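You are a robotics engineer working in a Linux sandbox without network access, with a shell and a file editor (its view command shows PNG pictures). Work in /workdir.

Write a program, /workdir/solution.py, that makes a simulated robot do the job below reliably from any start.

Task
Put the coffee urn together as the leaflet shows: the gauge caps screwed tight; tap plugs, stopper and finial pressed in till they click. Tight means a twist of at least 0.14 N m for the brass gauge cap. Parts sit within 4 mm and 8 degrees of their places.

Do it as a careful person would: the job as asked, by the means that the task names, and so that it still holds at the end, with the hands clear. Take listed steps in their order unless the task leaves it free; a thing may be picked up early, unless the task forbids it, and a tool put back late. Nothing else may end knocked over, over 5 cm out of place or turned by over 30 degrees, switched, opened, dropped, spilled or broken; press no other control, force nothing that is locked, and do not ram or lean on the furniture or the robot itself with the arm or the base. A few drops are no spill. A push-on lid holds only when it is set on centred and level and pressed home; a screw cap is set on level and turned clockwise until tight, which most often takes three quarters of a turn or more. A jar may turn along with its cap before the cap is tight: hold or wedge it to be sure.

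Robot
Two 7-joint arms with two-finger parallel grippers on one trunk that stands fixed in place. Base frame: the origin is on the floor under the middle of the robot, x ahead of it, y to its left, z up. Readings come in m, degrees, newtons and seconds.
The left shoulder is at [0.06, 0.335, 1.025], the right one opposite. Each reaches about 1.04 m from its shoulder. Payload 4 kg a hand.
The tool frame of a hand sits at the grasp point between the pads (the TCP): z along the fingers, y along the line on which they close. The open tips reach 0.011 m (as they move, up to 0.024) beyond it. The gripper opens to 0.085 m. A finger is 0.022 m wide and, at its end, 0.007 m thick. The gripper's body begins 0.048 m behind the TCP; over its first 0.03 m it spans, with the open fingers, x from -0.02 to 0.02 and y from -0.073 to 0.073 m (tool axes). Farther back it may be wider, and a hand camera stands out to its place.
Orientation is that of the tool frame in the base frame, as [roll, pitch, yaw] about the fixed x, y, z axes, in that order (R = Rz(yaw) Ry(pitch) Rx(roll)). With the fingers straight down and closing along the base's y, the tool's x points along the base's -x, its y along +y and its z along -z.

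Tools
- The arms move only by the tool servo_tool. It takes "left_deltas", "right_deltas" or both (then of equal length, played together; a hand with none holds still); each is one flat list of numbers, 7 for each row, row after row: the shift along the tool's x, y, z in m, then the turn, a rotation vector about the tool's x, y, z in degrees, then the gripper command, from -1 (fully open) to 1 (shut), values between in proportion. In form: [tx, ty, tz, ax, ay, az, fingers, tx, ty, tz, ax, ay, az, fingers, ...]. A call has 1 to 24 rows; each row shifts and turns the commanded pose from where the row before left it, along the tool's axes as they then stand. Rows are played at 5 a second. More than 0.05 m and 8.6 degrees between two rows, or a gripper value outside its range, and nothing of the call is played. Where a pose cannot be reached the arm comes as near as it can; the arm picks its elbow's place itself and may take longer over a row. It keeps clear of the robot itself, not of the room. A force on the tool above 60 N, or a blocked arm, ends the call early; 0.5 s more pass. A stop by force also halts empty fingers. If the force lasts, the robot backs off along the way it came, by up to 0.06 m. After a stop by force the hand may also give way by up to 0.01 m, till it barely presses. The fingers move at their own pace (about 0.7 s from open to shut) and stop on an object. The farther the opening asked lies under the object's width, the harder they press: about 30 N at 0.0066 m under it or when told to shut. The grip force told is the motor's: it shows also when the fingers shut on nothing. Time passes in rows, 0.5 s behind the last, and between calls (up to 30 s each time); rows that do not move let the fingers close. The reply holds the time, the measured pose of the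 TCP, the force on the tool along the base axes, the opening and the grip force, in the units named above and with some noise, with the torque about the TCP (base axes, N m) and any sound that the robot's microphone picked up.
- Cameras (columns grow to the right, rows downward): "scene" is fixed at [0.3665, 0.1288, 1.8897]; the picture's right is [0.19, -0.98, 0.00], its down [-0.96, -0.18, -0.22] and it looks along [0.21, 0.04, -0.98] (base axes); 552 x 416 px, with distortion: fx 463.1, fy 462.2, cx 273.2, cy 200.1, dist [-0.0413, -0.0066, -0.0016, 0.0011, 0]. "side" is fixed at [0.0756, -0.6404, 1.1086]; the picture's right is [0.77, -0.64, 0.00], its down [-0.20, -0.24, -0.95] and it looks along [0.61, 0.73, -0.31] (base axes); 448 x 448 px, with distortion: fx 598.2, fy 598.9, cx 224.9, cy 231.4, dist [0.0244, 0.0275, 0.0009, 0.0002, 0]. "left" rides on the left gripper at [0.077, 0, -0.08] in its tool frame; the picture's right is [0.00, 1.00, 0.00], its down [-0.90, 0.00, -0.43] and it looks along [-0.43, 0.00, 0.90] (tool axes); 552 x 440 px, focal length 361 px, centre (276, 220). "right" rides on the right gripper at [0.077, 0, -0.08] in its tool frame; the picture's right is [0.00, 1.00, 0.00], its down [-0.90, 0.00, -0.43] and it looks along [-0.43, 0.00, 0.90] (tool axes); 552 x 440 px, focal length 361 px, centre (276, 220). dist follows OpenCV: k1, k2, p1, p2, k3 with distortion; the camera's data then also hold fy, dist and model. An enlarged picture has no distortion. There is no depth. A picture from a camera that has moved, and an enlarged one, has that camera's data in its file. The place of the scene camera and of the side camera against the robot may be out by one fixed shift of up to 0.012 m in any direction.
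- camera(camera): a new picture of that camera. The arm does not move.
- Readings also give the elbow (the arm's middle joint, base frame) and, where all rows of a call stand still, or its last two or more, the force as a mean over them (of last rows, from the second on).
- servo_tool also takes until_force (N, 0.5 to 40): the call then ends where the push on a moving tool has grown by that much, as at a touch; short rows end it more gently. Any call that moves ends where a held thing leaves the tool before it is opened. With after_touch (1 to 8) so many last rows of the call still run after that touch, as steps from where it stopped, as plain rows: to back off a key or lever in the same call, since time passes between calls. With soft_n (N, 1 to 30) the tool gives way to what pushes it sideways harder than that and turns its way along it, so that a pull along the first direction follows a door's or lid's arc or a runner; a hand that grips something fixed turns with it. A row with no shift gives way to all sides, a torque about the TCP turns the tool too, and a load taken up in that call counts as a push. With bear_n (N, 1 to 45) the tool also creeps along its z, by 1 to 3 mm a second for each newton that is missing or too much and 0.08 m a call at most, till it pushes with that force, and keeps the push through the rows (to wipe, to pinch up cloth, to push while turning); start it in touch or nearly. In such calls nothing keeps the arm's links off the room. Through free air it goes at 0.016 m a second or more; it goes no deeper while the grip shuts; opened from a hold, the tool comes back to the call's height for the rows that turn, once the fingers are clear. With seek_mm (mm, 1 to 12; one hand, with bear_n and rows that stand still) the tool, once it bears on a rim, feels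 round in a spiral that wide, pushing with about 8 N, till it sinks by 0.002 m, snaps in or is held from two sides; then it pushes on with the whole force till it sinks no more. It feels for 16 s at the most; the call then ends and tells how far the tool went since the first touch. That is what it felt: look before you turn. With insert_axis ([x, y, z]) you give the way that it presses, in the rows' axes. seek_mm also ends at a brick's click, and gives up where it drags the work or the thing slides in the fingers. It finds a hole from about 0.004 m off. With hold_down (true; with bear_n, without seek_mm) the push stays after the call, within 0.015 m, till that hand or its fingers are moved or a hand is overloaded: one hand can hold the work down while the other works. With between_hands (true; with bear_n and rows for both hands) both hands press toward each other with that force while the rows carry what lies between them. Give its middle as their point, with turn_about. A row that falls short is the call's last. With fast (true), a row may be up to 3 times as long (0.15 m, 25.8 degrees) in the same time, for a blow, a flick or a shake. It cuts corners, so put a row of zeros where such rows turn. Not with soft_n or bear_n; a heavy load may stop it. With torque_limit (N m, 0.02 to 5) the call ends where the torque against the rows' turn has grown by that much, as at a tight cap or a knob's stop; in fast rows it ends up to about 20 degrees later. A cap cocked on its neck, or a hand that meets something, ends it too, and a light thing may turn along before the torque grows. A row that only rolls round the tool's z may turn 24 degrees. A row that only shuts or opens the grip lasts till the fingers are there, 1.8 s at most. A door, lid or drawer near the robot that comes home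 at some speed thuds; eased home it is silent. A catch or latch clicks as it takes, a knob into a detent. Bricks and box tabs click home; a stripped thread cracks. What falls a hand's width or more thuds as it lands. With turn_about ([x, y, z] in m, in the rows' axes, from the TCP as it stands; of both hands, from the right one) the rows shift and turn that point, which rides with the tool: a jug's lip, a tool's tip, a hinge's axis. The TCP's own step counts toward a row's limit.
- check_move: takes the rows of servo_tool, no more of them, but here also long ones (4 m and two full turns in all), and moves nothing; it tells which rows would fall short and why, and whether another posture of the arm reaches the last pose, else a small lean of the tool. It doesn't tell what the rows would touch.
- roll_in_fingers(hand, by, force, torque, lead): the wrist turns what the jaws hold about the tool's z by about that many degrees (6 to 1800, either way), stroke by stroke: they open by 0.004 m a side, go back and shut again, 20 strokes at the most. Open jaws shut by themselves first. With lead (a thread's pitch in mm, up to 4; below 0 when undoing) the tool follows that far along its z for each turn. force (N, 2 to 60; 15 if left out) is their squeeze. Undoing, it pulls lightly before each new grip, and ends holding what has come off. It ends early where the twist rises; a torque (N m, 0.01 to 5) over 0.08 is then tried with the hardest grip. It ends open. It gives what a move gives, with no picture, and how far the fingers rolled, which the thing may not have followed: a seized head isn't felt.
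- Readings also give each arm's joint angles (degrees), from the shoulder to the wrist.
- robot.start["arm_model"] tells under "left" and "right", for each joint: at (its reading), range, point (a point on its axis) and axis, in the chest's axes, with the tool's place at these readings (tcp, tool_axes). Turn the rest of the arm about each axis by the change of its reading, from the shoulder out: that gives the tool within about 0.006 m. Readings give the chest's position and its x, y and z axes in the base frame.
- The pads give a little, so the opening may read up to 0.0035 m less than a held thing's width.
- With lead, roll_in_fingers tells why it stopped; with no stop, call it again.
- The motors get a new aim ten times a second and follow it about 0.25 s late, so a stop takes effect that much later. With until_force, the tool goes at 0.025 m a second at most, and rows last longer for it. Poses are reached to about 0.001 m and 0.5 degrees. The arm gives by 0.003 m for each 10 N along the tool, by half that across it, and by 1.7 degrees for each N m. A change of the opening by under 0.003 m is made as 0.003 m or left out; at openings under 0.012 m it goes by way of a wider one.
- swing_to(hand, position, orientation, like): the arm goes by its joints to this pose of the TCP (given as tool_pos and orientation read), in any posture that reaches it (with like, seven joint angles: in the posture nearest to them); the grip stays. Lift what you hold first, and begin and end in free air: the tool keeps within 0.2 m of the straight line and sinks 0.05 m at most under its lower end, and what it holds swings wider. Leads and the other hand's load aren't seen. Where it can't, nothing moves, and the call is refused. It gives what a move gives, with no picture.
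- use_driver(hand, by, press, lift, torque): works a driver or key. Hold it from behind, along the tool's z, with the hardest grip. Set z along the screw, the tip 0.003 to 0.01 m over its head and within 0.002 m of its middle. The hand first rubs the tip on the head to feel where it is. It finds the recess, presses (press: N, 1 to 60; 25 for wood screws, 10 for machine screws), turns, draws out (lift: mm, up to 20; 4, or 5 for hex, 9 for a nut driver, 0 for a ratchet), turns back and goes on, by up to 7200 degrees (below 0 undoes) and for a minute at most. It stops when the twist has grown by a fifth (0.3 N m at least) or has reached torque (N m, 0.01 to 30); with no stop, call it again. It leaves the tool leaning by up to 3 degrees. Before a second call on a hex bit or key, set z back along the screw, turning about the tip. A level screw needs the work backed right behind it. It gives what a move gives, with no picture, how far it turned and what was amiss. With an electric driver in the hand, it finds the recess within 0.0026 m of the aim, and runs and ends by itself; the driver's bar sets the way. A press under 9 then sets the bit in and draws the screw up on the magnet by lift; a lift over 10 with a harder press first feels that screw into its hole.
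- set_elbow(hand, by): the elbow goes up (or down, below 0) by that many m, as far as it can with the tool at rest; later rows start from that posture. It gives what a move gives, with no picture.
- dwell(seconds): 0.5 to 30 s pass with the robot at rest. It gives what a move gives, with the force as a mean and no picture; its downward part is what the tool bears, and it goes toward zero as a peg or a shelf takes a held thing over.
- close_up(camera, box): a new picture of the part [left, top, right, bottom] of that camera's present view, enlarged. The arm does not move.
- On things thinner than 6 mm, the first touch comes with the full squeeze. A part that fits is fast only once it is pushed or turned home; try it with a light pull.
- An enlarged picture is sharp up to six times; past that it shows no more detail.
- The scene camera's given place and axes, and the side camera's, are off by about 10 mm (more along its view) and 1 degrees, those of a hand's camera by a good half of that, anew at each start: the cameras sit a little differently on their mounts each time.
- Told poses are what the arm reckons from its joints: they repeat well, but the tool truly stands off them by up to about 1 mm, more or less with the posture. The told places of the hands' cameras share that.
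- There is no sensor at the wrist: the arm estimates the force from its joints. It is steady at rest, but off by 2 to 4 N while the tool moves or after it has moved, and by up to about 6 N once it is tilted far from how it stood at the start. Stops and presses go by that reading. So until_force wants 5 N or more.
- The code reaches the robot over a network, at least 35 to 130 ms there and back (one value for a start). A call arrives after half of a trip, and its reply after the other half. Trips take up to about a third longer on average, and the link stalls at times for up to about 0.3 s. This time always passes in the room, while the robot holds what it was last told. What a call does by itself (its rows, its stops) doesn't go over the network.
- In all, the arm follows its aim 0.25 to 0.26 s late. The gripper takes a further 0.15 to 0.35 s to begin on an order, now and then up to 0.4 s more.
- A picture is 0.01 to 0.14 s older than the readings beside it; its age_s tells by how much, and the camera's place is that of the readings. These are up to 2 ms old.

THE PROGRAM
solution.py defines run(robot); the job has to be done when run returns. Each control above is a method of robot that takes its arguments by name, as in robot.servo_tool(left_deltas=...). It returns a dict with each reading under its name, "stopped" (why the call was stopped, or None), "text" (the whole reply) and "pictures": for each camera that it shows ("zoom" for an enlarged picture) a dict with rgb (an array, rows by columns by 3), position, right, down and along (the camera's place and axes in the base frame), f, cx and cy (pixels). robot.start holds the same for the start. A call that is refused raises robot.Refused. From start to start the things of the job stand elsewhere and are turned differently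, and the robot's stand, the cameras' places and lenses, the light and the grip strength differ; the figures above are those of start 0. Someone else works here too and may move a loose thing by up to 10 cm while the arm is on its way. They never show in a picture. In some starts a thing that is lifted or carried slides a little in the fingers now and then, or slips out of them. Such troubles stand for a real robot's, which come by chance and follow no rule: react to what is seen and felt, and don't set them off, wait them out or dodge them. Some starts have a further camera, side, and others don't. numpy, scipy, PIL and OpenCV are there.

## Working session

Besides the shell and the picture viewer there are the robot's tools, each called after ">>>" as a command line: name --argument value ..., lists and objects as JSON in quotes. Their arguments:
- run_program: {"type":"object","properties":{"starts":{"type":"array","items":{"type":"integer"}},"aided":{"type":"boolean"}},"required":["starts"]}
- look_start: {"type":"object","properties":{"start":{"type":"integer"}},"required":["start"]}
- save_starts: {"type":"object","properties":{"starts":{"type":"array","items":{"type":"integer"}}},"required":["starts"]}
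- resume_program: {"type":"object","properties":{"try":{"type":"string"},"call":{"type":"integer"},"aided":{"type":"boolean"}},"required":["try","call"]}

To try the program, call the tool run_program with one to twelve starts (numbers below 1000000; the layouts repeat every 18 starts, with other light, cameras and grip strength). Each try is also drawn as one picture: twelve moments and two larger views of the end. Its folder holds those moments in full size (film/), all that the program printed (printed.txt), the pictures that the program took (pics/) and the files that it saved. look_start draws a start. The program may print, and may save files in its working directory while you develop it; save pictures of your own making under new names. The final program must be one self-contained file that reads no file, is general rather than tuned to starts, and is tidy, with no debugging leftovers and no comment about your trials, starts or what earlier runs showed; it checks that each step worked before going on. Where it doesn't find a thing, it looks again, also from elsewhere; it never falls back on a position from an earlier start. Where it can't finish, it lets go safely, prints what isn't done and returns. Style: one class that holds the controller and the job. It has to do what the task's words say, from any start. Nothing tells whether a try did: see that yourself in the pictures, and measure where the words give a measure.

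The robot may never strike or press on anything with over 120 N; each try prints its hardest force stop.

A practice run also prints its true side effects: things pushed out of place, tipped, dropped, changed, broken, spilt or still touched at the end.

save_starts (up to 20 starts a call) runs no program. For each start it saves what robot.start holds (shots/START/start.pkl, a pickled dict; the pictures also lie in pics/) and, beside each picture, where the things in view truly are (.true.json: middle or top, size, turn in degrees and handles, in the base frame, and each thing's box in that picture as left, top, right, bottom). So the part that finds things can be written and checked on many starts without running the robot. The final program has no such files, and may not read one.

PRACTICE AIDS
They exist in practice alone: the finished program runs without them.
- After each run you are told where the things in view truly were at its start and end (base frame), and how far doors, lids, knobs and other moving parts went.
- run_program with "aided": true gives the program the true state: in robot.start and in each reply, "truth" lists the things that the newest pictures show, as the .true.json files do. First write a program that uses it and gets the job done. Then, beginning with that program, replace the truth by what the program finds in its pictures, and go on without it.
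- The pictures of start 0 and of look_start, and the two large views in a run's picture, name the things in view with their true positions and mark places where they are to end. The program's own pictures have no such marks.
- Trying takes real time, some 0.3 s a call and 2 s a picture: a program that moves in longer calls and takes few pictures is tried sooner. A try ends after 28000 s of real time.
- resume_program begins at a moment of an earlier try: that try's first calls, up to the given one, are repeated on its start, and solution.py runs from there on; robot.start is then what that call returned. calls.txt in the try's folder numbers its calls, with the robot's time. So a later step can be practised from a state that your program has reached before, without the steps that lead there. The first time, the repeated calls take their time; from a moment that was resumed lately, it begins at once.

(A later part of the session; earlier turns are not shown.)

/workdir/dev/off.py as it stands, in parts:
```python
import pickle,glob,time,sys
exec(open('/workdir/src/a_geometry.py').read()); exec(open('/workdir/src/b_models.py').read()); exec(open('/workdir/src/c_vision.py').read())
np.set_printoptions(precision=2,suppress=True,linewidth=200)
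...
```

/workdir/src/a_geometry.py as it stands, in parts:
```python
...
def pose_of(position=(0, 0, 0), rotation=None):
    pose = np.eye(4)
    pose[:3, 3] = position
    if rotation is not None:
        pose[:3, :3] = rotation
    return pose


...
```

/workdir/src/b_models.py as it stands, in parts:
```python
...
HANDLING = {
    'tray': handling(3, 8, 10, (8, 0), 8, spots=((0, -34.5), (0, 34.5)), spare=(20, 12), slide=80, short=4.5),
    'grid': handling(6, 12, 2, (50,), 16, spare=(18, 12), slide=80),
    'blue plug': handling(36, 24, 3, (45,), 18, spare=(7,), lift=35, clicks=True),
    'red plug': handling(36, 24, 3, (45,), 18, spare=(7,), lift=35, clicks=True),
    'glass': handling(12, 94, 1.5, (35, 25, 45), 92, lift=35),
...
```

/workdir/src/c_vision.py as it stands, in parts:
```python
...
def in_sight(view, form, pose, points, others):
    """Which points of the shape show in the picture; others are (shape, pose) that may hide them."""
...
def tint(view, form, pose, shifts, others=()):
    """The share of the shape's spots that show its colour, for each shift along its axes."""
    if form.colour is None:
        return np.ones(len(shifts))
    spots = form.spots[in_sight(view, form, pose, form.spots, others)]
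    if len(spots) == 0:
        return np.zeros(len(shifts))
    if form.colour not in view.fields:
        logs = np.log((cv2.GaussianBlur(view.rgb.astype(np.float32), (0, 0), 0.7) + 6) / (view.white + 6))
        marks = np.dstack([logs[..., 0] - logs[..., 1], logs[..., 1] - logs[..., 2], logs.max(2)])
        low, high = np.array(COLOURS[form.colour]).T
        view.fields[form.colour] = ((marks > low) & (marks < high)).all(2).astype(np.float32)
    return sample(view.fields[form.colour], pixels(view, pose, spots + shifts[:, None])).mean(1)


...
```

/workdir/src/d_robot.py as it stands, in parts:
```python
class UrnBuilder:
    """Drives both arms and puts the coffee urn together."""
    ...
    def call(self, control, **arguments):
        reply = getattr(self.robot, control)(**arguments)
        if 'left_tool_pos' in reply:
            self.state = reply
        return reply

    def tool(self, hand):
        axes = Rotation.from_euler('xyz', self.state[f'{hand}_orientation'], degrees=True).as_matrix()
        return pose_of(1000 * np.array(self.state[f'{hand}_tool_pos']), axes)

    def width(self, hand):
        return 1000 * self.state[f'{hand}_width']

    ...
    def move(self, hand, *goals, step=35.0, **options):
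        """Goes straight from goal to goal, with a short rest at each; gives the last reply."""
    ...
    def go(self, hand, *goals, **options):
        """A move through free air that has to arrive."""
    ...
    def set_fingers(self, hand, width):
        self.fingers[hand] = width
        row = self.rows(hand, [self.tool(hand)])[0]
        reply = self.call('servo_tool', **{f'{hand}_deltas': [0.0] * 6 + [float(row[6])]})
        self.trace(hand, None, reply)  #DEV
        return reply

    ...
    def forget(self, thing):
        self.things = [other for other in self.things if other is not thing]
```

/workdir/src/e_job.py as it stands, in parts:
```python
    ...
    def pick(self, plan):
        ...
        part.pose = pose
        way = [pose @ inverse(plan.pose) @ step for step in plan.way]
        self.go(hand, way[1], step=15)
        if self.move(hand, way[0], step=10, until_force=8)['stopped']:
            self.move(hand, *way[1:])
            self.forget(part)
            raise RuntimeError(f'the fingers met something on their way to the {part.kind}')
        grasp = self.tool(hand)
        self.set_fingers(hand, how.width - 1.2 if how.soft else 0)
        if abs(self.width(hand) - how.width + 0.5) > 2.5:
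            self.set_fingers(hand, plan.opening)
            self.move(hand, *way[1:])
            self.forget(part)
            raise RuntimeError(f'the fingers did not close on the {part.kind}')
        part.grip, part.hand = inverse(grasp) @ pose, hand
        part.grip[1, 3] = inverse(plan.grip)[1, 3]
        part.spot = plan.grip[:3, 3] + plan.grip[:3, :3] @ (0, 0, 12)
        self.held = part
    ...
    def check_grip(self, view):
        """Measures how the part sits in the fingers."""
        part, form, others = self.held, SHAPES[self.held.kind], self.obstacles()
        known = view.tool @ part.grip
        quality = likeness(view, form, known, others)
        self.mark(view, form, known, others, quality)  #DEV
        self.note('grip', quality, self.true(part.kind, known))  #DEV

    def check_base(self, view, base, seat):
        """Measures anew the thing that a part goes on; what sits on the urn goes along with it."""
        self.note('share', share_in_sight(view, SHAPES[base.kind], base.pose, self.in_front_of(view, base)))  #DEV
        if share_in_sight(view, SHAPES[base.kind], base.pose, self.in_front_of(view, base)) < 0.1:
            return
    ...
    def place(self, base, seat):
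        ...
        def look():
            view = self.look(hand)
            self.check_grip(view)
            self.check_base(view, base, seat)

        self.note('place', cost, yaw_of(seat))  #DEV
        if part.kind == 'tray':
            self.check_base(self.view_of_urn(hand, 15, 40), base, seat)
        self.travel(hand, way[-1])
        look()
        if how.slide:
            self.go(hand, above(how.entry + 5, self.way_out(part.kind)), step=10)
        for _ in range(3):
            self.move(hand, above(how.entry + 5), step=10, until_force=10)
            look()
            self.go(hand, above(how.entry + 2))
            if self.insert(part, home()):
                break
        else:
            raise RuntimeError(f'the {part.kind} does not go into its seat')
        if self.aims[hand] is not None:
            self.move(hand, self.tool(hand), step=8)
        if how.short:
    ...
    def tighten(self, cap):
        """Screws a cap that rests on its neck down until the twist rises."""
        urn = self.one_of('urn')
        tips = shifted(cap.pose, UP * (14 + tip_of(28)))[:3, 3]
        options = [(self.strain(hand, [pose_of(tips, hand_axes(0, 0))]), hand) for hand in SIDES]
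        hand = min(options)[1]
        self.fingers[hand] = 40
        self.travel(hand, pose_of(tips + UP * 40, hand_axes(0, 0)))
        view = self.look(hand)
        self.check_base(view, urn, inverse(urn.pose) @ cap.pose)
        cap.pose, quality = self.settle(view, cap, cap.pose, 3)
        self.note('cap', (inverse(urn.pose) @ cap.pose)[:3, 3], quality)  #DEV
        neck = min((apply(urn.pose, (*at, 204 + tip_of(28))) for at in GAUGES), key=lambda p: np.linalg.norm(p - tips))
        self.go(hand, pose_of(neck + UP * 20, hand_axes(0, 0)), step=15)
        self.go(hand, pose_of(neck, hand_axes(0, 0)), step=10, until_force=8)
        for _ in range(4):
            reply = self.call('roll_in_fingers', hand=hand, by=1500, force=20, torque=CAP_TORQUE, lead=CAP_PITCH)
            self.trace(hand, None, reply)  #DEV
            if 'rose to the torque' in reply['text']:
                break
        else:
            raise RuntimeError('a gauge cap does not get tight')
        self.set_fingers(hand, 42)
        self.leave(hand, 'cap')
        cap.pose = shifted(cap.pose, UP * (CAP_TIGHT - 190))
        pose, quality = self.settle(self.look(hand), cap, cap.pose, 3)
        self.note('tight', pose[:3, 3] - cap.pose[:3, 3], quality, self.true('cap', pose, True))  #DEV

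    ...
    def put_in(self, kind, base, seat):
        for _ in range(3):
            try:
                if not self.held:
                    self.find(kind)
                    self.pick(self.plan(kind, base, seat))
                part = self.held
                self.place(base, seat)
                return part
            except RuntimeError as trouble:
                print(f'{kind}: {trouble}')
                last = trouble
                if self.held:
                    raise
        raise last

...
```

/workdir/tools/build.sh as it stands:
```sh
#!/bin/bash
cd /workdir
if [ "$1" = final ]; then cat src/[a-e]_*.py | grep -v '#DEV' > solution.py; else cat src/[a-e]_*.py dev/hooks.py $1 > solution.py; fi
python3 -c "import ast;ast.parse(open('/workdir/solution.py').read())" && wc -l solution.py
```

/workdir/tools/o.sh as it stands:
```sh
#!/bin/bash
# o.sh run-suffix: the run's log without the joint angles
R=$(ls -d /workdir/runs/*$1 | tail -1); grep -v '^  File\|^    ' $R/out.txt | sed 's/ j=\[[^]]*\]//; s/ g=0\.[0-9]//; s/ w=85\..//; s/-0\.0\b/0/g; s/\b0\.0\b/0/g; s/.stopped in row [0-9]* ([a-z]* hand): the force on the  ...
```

View /workdir/v/a.png

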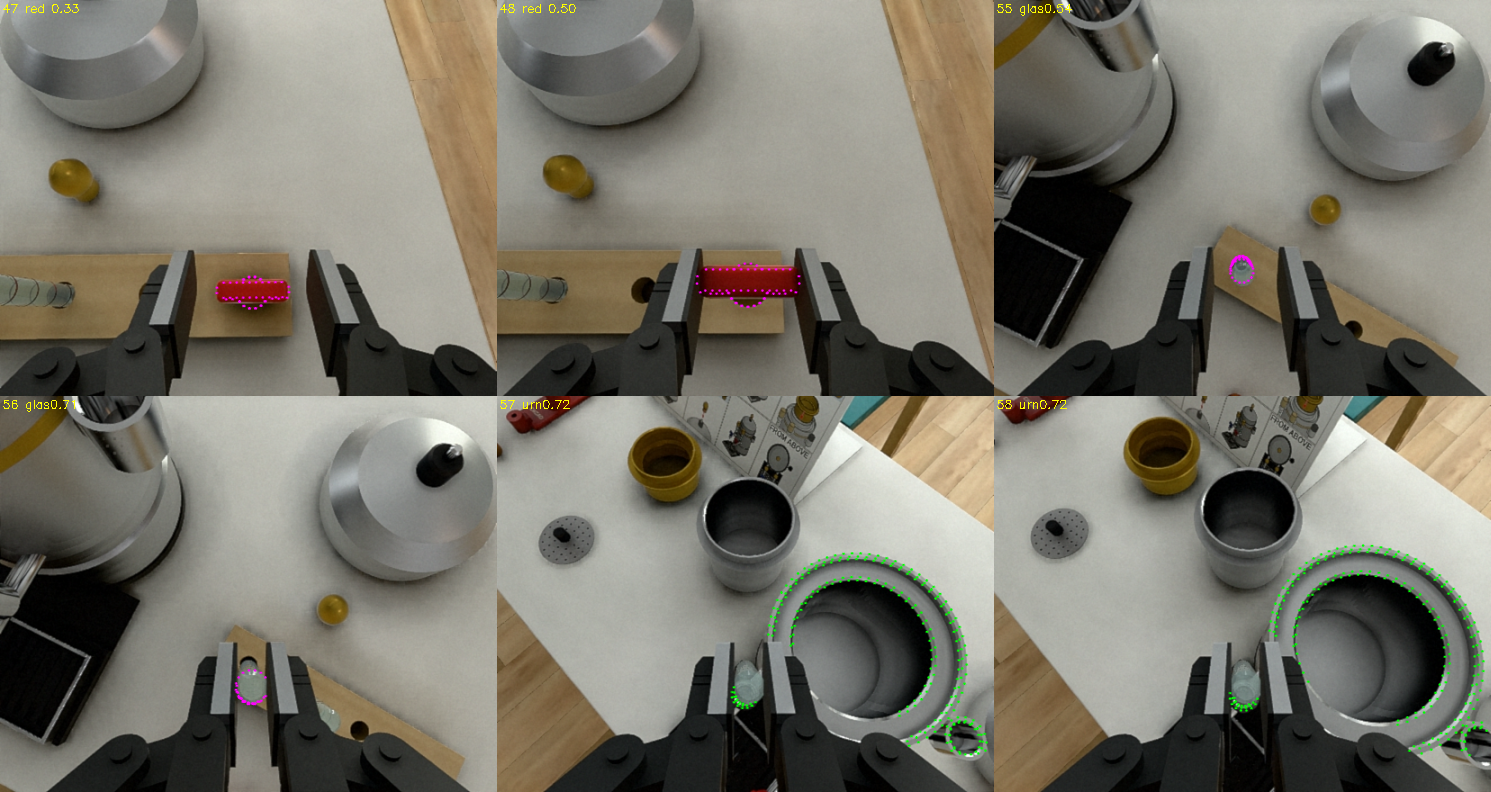

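```bash
cd /workdir; for s in 0 1 2; do sed -n '/pick seal/,/pick cap/p' runs/028_start$s/out.txt | grep -o 'w=1[0-9.]* g=[0-9.]*' | tr '\n' ' ' | sed 's/w=//g; s/ g=/:/g'; echo; done; grep -A7 '^   cap \[' runs/028_start2/out.txt | grep rolled | head -2| cut -c100-600; python3 tools/pv.py start1 117 118 119 120 123 124 125 c=4 s=0.75 n=1
```

```text
18.0:1.2 18.0:1.4 18.0:1.6 18.0:1.3 18.0:1.4 18.4:1.0 18.0:1.5 18.0:1.2 18.0:1.0 18.0:0.5 18.0:0.9 18.0:1.1 18.4:1.9 18.7:4.8 
17.9:2.5 17.9:2.0 17.9:1.6 17.9:1.4 17.9:1.3 17.3:0.2 17.9:2.3 17.9:1.2 17.9:1.3 17.9:1.1 17.9:2.2 17.9:1.4 17.9:1.2 17.9:2.6 
18.0:1.1 18.0:0.8 18.0:0.5 18.0:0.7 18.0:0.8 18.4:1.6 18.0:1.7 18.0:0.1 18.0:1.3 17.6:0.1 17.6:0.1 17.6:0.2 17.6:0.0 17.6:0.2 
rolled: 920.0','strokes: 6']
rolled: 157.0','strokes: 3','stopped: the twist at the wrist rose to the torque asked for']
```

View /workdir/v/a.png

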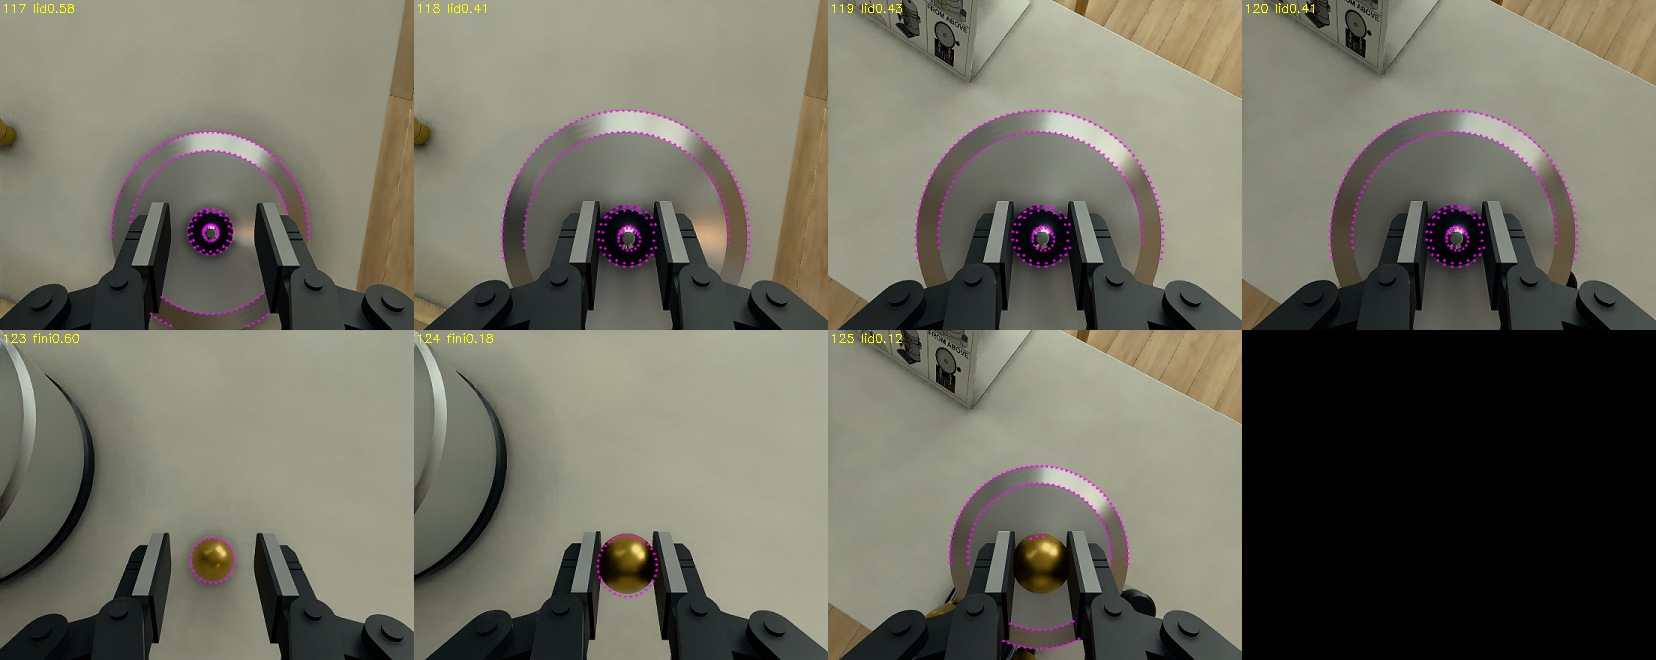

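```bash
cd /workdir; tools/o.sh start0 | sed -n '/pick seal/,/seated seal/p' | head -20 | cut -c1-120; cat > dev/x0.py <<'E'

def bare(robot,**fingers):
    b=UrnBuilder.__new__(UrnBuilder); b.robot=robot; b.state=robot.start; b.fingers={'left':85,'right':85,**fingers}; b.aims={'left':None,'right':None}
    b.views=[]; b.n=0; b.spent={}; b.truth=robot.start.get('truth'); return b
def shot(b,h,name,box=None):
    p=b.call('camera',camera=h)['pictures'][h] if box is None else b.call('close_up',camera=h,box=box)['pictures']['zoom']
    cv2.imwrite(name+'.png',np.asarray(p['rgb'])[...,::-1])
E
cat > dev/x1.py <<'E'
def run(robot):
    b=bare(robot,right=31.7); h='right'
    for w in (17,16.5,16,15,14,12):
        b.set_fingers(h,w); r=b.call('dwell',seconds=1.0); print(w,'->',b.width(h),r['right_gripper_force'])
        shot(b,h,f's{w}',[216,260,336,356])
        b.fingers[h]=26; b.call('servo_tool',right_deltas=[0.]*6+[1-26/42.5])
E
cat dev/x0.py dev/x1.py > /tmp/x.py; tools/build.sh /tmp/x.py
```

```text
   pick seal right 9.73 31.70 30.00 150.00
#203 t=285 r [545.4 -50.1 786.0] e[-0.8 -0.9 -0.8][-0.4 0 0] F[-1.6 0.7 2.0] w=31.6  p66
   before [0.1 -1.6 -0.1] 0.86 | true-est [0 -0.4 0.8] tilt 0
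#205 t=286 r [546.0 -51.3 772.3] e[-0.3 -0.5 0.7][0.2 0.1 0] F[-1.8 0.4 1.5] w=31.6 
#206 t=288 r [547.2 -50.8 746.4] e[0.9 0 -0.2][0.2 0.1 0] F[-2.0 0.8 1.8] w=31.6 
#207 t=289 r [547.3 -50.7 746.7]  F[-1.9 0.9 2.2] w=18.0 g=1.2 
#208 t=291 r [545.6 -50.7 786.6] e[-0.7 0.1 0][-0.3 -0.1 0] F[-0.7 0.2 0.8] w=18.0 g=1.4  p67
   grip 0.62 | true-est [0.4 0 0.6] tilt 1
   place 9.09 30.00
#211 t=295 r [617.4 146.8 978.1] e[-0.2 -0.2 0.7][0 -0.2 0] F[-0.8 1.2 1.7] w=18.0 g=1.6  p68
   grip 0.55 | true-est [0.5 -0.8 0.1] tilt 1
   share 0.54
   base urn [-0.1 -0.5 -0.1] 0.19 0.71
#213 t=297 r [617.4 146.8 959.1] e[-0.2 0.2 -0.2][0.2 0.1 -0.1] F[-0.4 0.1 1.1] w=18.0 g=1.3  p69
   grip 0.58 | true-est [-0.3 -0.8 0.1] tilt 1
   share 0.42
   base urn [-0.1 -0.2 0] 0.27 0.74
#215 t=298 r [617.5 145.6 956.7] e[-0.1 -0.8 0.3][0.2 0 0.3] F[-0.5 1.0 0.9] w=18.0 g=1.4 
#216 t=300 r [617.5 146.6 946.5] e[-0.1 0.2 0.1][-0.3 0 -0.2] F[-0.8 0.7 1.1] w=18.4 g=1.0 
#217 t=301 r [617.4 146.9 940.2] e[-0.2 0.5 0.3][0.3 0 -0.1] F[-1.5 1.4 2.8] w=18.0 g=1.5 
1213 solution.py
```

>>> resume_program --try "028_start0" --call 206

```text
start 0: the program ran to its end; ended at 314 s after 24 calls; force stops 0; side effects: none; picture: runs/029_start0/film.png
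truly, at the start (base frame, m): inner coffee pot middle [0.769, 0.288, 0.78], turned -90.0 degrees; brass filter basket middle [0.785, 0.478, 0.75], turned -98.0 degrees; water spreader middle [0.597, 0.505, 0.733], turned -81.0 degrees; domed urn lid middle [0.835, -0.137, 0.765], turned -102.0 degrees; urn drip tray middle [0.545, 0.327, 0.73], turned -81.0 degrees; black drip grid middle [0.65, 0.311, 0.734], turned -90.0 degrees; gauge glass middle [0.648, -0.075, 0.777], turned -95.0 degrees; orange gauge seal middle [0.552, -0.048, 0.724], turned -111.0 degrees; gauge glass middle [0.645, -0.122, 0.777], turned -95.0 degrees; orange gauge seal middle [0.546, -0.117, 0.724], turned -94.0 degrees; brass finial middle [0.718, -0.119, 0.738], turned -112.0 degrees; brass gauge cap middle [0.536, -0.157, 0.734], turned -94.0 degrees; blue tap plug middle [0.641, -0.172, 0.748], turned -95.0 degrees; brass gauge cap middle [0.52, -0.212, 0.734], turned -87.0 degrees; red tap plug middle [0.636, -0.228, 0.748], turned -95.0 degrees; black filler stopper middle [0.549, -0.276, 0.734], turned -121.0 degrees
truly, at the end (base frame, m): inner coffee pot middle [0.769, 0.288, 0.78], turned -90.0 degrees; brass filter basket middle [0.785, 0.478, 0.75], turned -98.0 degrees; water spreader middle [0.597, 0.505, 0.733], turned -81.0 degrees; domed urn lid middle [0.835, -0.137, 0.765], turned -102.0 degrees; urn drip tray middle [0.566, 0.109, 0.734], turned -90.0 degrees; black drip grid middle [0.566, 0.108, 0.742], turned -90.0 degrees; gauge glass middle [0.623, 0.15, 0.875], turned -75.0 degrees; orange gauge seal middle [0.553, -0.048, 0.724], turned -105.0 degrees; gauge glass middle [0.623, 0.07, 0.875], turned -90.0 degrees; orange gauge seal middle [0.546,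 -0.117, 0.724], turned -94.0 degrees; brass finial middle [0.718, -0.119, 0.738], turned -112.0 degrees; brass gauge cap middle [0.536, -0.157, 0.734], turned -94.0 degrees; blue tap plug middle [0.567, 0.15, 0.831], turned -90.0 degrees; brass gauge cap middle [0.52, -0.212, 0.734], turned -87.0 degrees; red tap plug middle [0.567, 0.07, 0.831], turned -90.0 degrees; black filler stopper middle [0.549, -0.276, 0.734], turned -121.0 degrees
#1 t=289 r [547.0 -50.7 746.6]  F[-1.9 0.8 2.2] w=17.3 g=1.4 j=[30,47,1,115,5,-12,-5] 
17 -> 17.3 1.5
#5 t=293 r [547.0 -50.8 746.7]  F[-2.1 0.6 1.8] w=16.7 g=0.9 j=[30,47,1,115,5,-12,-5] 
16.5 -> 16.299999999999997 1.5
#9 t=297 r [546.9 -50.8 746.7]  F[-2.1 0.8 2.1] w=16.0 g=1.3 j=[30,47,1,115,5,-12,-5] 
16 -> 16.0 1.1
#13 t=302 r [546.9 -50.8 746.7]  F[-2.1 0.6 2.0] w=15.6 g=1.4 j=[30,47,1,115,5,-12,-5] 
15 -> 15.6 1.8
#17 t=306 r [546.9 -50.9 746.8]  F[-2.1 0.6 2.1] w=14.3 g=2.4 j=[30,47,1,115,5,-12,-5] 
14 -> 14.3 2.4
#21 t=311 r [547.1 -51.0 746.8]  F[-2.4 0.9 2.6] w=13.3 g=4.9 j=[30,47,1,115,5,-12,-5] ['stopped in row 1 (right hand): the held thing left the tool; the commanded pose is now the measured one']
12 -> 12.9 5.1
```

```bash
cd /workdir; R=$(ls -d runs/*start0 | tail -1); python3 - $R <<'E'
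import sys,cv2,numpy as np
ims=[cv2.resize(cv2.imread(f'{sys.argv[1]}/s{w}.png'),None,fx=.5,fy=.5,interpolation=cv2.INTER_AREA) for w in (17,16.5,16,15,14,12)]
cv2.imwrite('v/a.png',np.hstack(ims))
E
```

```text
(no output)
```

View /workdir/v/a.png

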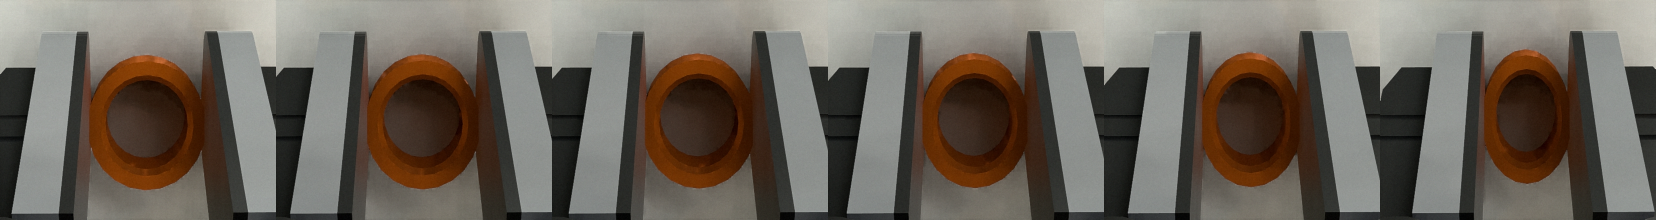

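```bash
cd /workdir; cat > dev/x1.py <<'E'
def run(robot):
    b=bare(robot,right=31.7); h='right'; R=b.tool(h)[:3,:3]; b.trace=lambda *a:None
    P=lambda *p: pose_of(p,R)
    def seal():
        b.call('camera',camera=h); t=min([t for t in b.truth if 'seal' in t['name']],key=lambda t:np.linalg.norm(np.array(t['centre'])*1000-b.tool(h)[:3,3])); return np.round(np.array(t['centre'])*1000).tolist(),t['tilt']
    b.set_fingers(h,14); b.go(h,P(547,-50.7,980),P(617.5,146.4,980),P(617.5,146.4,959),step=20)
    for w,dx,dy in ((17,0,0),(16.5,0,0),(15.5,0,0),(14,0,0),(16.5,0.9,0),(16.5,0,0.9),(17.5,0,0.9),(15.5,0,-0.9)):
        b.set_fingers(h,w) if w>=17 and b.fingers[h]<14.1 else None
        b.go(h,P(617.5+dx,146.4+dy,957)); s0=seal(); w0=b.width(h)
        r=b.move(h,P(617.5+dx,146.4+dy,940),step=8,until_force=8); s1=seal(); w1=b.width(h); z=b.tool(h)[:3,3]
        b.set_fingers(h,26); s2=seal()
        print(w,dx,dy,'w',round(w0,1),round(w1,1),s0,s1,s2,z,r['right_wrist_force'],bool(r['stopped']))
        nxt=NEXT.pop(0); b.go(h,P(617.5,146.4,941.3)); b.set_fingers(h,nxt); b.go(h,P(617.5,146.4,959),step=8)
NEXT=[16.5,15.5,14,16.5,16.5,17.5,15.5,16]
E
cat dev/x0.py dev/x1.py > /tmp/x.py; tools/build.sh /tmp/x.py
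```

```text
1221 solution.py
```

>>> resume_program --try "028_start0" --call 206 --aided true

```text
start 0: the program ran to its end; ended at 363 s after 76 calls; force stops 0; side effects: urn seal0 is still touched; picture: runs/030_start0/film.png
truly, at the start (base frame, m): inner coffee pot middle [0.769, 0.288, 0.78], turned -90.0 degrees; brass filter basket middle [0.785, 0.478, 0.75], turned -98.0 degrees; water spreader middle [0.597, 0.505, 0.733], turned -81.0 degrees; domed urn lid middle [0.835, -0.137, 0.765], turned -102.0 degrees; urn drip tray middle [0.545, 0.327, 0.73], turned -81.0 degrees; black drip grid middle [0.65, 0.311, 0.734], turned -90.0 degrees; gauge glass middle [0.648, -0.075, 0.777], turned -95.0 degrees; orange gauge seal middle [0.552, -0.048, 0.724], turned -111.0 degrees; gauge glass middle [0.645, -0.122, 0.777], turned -95.0 degrees; orange gauge seal middle [0.546, -0.117, 0.724], turned -94.0 degrees; brass finial middle [0.718, -0.119, 0.738], turned -112.0 degrees; brass gauge cap middle [0.536, -0.157, 0.734], turned -94.0 degrees; blue tap plug middle [0.641, -0.172, 0.748], turned -95.0 degrees; brass gauge cap middle [0.52, -0.212, 0.734], turned -87.0 degrees; red tap plug middle [0.636, -0.228, 0.748], turned -95.0 degrees; black filler stopper middle [0.549, -0.276, 0.734], turned -121.0 degrees
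truly, at the end (base frame, m): inner coffee pot middle [0.769, 0.288, 0.78], turned -90.0 degrees; brass filter basket middle [0.785, 0.478, 0.75], turned -98.0 degrees; water spreader middle [0.597, 0.505, 0.733], turned -81.0 degrees; domed urn lid middle [0.835, -0.137, 0.765], turned -102.0 degrees; urn drip tray middle [0.566, 0.109, 0.734], turned -90.0 degrees; black drip grid middle [0.566, 0.108, 0.742], turned -90.0 degrees; gauge glass middle [0.623, 0.15, 0.875], turned -75.0 degrees; orange gauge seal middle [0.623, 0.149, 0.937], turned -106.0 degrees; gauge glass middle [0.623, 0.07, 0.875], turned -90.0 degrees; orange gauge seal middle [0.546, -0.117, 0.724], turned -94.0 degrees; brass finial middle [0.718, -0.119, 0.738], turned -112.0 degrees; brass gauge cap middle [0.536, -0.157, 0.734], turned -94.0 degrees; blue tap plug middle [0.567, 0.15, 0.831], turned -90.0 degrees; brass gauge cap middle [0.52, -0.212, 0.734], turned -87.0 degrees; red tap plug middle [0.567, 0.07, 0.831], turned -90.0 degrees; black filler stopper middle [0.549, -0.276, 0.734], turned -121.0 degrees
17 0 0 w 17.7 17.7 ([623.0, 151.0, 925.0], 15) ([623.0, 151.0, 925.0], 16) ([623.0, 151.0, 925.0], 15) [617.7 146.8 953.4] [-1.5, 0.9, 3.9] True
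16.5 0 0 w 19.7 18.0 ([623.0, 149.0, 940.0], 10) ([624.0, 150.0, 925.0], 1) ([623.0, 150.0, 919.0], 0) [618.1 147.  940.1] [-0.8, 0.7, 2.7] False
15.5 0 0 w 18.0 18.0 ([624.0, 150.0, 935.0], 1) ([624.0, 149.0, 920.0], 0) ([624.0, 149.0, 919.0], 0) [617.7 146.2 941.2] [-0.8, 2.0, 3.4] False
14 0 0 w 18.0 18.0 ([624.0, 150.0, 934.0], 0) ([624.0, 150.0, 919.0], 0) ([624.0, 150.0, 919.0], 0) [617.9 146.6 942.5] [-1.6, -0.2, 5.2] False
16.5 0.9 0 w 18.0 18.0 ([625.0, 150.0, 937.0], 0) ([625.0, 150.0, 925.0], 17) ([623.0, 150.0, 926.0], 15) [619.3 147.2 945.3] [-4.7, 0.7, 9.1] False
16.5 0 0.9 w 18.0 18.0 ([623.0, 150.0, 942.0], 15) ([623.0, 150.0, 925.0], 15) ([623.0, 150.0, 925.0], 14) [617.2 147.5 940.4] [-1.1, -0.7, 2.8] False
17.5 0 0.9 w 18.0 18.0 ([624.0, 149.0, 941.0], 13) ([624.0, 151.0, 926.0], 13) ([624.0, 150.0, 926.0], 13) [617.6 148.  941.3] [-2.0, -0.1, 1.5] False
15.5 0 -0.9 w 18.0 18.0 ([624.0, 149.0, 941.0], 12) ([623.0, 149.0, 925.0], 12) ([623.0, 150.0, 919.0], 0) [617.  145.8 941.3] [-0.1, 2.4, 3.0] False
```

```bash
cd /workdir; cat > dev/x1.py <<'E'
def run(robot):
    b=bare(robot,right=31.7); h='right'; R=b.tool(h)[:3,:3]; b.trace=lambda *a:None
    P=lambda *p: pose_of(p,R)
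    def seal():
        b.call('camera',camera=h); t=min([t for t in b.truth if 'seal' in t['name']],key=lambda t:np.linalg.norm(np.array(t['centre'])*1000-b.tool(h)[:3,3])); return np.round(np.array(t['centre'])*1000).tolist(),t['tilt']
    for w,dx,dy in ((16.5,0,0),(15.5,0,0),(14,0,0),(16.5,0,0.8),(16.5,-0.8,0),(15.5,0.8,0)):
        c=np.array(seal()[0]); b.go(h,P(c[0]-5.5,c[1]-2.8,746.6),step=8)
        b.set_fingers(h,w); b.go(h,P(547,-50.7,980),P(617.5,146.4,980),P(617.5,146.4,959))
        b.go(h,P(617.5+dx,146.4+dy,957)); s0=seal(); w0=b.width(h)
        r=b.move(h,P(617.5+dx,146.4+dy,940),step=8,until_force=8); s1=seal(); w1=b.width(h); z=b.tool(h)[:3,3]
        b.set_fingers(h,26); s2=seal()
        print(w,dx,dy,'w',round(w0,1),round(w1,1),s0,s1,s2,z,r['right_wrist_force'],bool(r['stopped']))
        b.go(h,P(617.5,146.4,s2[0][2]+22.3)); b.set_fingers(h,15); b.go(h,P(617.5,146.4,980),step=8); b.go(h,P(547,-50.7,980),P(547,-50.7,749)); b.set_fingers(h,31)
E
cat dev/x0.py dev/x1.py > /tmp/x.py; tools/build.sh /tmp/x.py
```

```text
1220 solution.py
```

>>> resume_program --try "028_start0" --call 206 --aided true

```text
start 0: the program ran to its end; ended at 409 s after 90 calls; force stops 0; side effects: none; picture: runs/031_start0/film.png
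truly, at the start (base frame, m): inner coffee pot middle [0.769, 0.288, 0.78], turned -90.0 degrees; brass filter basket middle [0.785, 0.478, 0.75], turned -98.0 degrees; water spreader middle [0.597, 0.505, 0.733], turned -81.0 degrees; domed urn lid middle [0.835, -0.137, 0.765], turned -102.0 degrees; urn drip tray middle [0.545, 0.327, 0.73], turned -81.0 degrees; black drip grid middle [0.65, 0.311, 0.734], turned -90.0 degrees; gauge glass middle [0.648, -0.075, 0.777], turned -95.0 degrees; orange gauge seal middle [0.552, -0.048, 0.724], turned -111.0 degrees; gauge glass middle [0.645, -0.122, 0.777], turned -95.0 degrees; orange gauge seal middle [0.546, -0.117, 0.724], turned -94.0 degrees; brass finial middle [0.718, -0.119, 0.738], turned -112.0 degrees; brass gauge cap middle [0.536, -0.157, 0.734], turned -94.0 degrees; blue tap plug middle [0.641, -0.172, 0.748], turned -95.0 degrees; brass gauge cap middle [0.52, -0.212, 0.734], turned -87.0 degrees; red tap plug middle [0.636, -0.228, 0.748], turned -95.0 degrees; black filler stopper middle [0.549, -0.276, 0.734], turned -121.0 degrees
truly, at the end (base frame, m): inner coffee pot middle [0.769, 0.288, 0.78], turned -90.0 degrees; brass filter basket middle [0.785, 0.478, 0.75], turned -98.0 degrees; water spreader middle [0.597, 0.505, 0.733], turned -81.0 degrees; domed urn lid middle [0.835, -0.137, 0.765], turned -102.0 degrees; urn drip tray middle [0.566, 0.109, 0.734], turned -90.0 degrees; black drip grid middle [0.566, 0.108, 0.742], turned -90.0 degrees; gauge glass middle [0.623, 0.15, 0.875], turned -77.0 degrees; orange gauge seal middle [0.552, -0.047, 0.724], turned -105.0 degrees; gauge glass middle [0.623, 0.07, 0.875], turned -90.0 degrees; orange gauge seal middle [0.546,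 -0.117, 0.724], turned -94.0 degrees; brass finial middle [0.718, -0.119, 0.738], turned -112.0 degrees; brass gauge cap middle [0.536, -0.157, 0.734], turned -94.0 degrees; blue tap plug middle [0.567, 0.15, 0.831], turned -90.0 degrees; brass gauge cap middle [0.52, -0.212, 0.734], turned -87.0 degrees; red tap plug middle [0.567, 0.07, 0.831], turned -90.0 degrees; black filler stopper middle [0.549, -0.276, 0.734], turned -121.0 degrees
16.5 0 0 w 16.3 18.0 ([623.0, 149.0, 934.0], 0) ([623.0, 149.0, 922.0], 1) ([623.0, 149.0, 919.0], 0) [617.4 146.2 939.7] [0.1, 0.8, 2.1] False
15.5 0 0 w 14.3 18.0 ([623.0, 149.0, 934.0], 0) ([624.0, 149.0, 926.0], 1) ([624.0, 150.0, 919.0], 0) [618.  146.5 942.5] [-1.1, 0.0, 1.8] True
14 0 0 w 15.0 18.0 ([623.0, 149.0, 934.0], 0) ([623.0, 149.0, 923.0], 0) ([623.0, 150.0, 919.0], 0) [617.2 145.9 939.8] [-1.6, 2.0, 1.6] False
16.5 0 0.8 w 15.3 18.0 ([624.0, 150.0, 934.0], 0) ([622.0, 149.0, 923.0], 1) ([623.0, 150.0, 919.0], 0) [617.2 147.2 939.6] [-1.5, -0.1, 1.9] False
16.5 -0.8 0 w 17.3 18.0 ([622.0, 149.0, 935.0], 0) ([623.0, 149.0, 919.0], 0) ([623.0, 149.0, 919.0], 0) [617.5 146.7 941.6] [-1.4, 0.5, 4.8] False
15.5 0.8 0 w 15.3 17.7 ([624.0, 149.0, 931.0], 6) ([623.0, 149.0, 926.0], 3) ([624.0, 150.0, 919.0], 0) [617.4 146.7 939.4] [-2.7, 0.9, 3.5] False
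```

```bash
cd /workdir; python3 - <<'E'
p='src/c_vision.py'; s=open(p).read()
s=s.replace("""    if form.colour is None:
        return np.ones(len(shifts))
    spots = form.spots[in_sight(view, form, pose, form.spots, others)]
    if len(spots) == 0:
        return np.zeros(len(shifts))
""","""    spots = form.spots[in_sight(view, form, pose, form.spots, others)]
    if len(spots) == 0:
        return np.ones(len(shifts))
""")
open(p,'w').write(s)
p='src/e_job.py'; s=open(p).read()
s=s.replace("how.width - 1.2 if how.soft else 0)","how.width - 2.3 if how.soft else 0)")
s=s.replace("if abs(self.width(hand) - how.width + 0.5) > 2.5:","if not how.soft and abs(self.width(hand) - how.width + 0.5) > 2.2:")
s=s.replace("""        self.note('grip', quality, self.true(part.kind, known))  #DEV
""","""        self.note('grip', quality, self.true(part.kind, known))  #DEV
        if quality < 0.1 if HANDLING[part.kind].soft else self.width(part.hand) < 1.2:
            self.held = None
            self.forget(part)
            raise RuntimeError(f'the {part.kind} has slipped out of the fingers')
""")
s=s.replace("""                last = trouble
                if self.held:
                    raise
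""","""                last = trouble
                if self.held:
                    self.check_grip(self.look(self.held.hand))
""")
s=s.replace("""        for _ in range(3):
            try:
                if not self.held:""","""        for _ in range(4):
            try:
                if self.held:
                    self.check_grip(self.look(self.held.hand))
                else:""").replace("""                last = trouble
                if self.held:
                    self.check_grip(self.look(self.held.hand))
""","""                last = trouble
""")
open(p,'w').write(s)
E
tools/build.sh
```

```text
1202 solution.py
```

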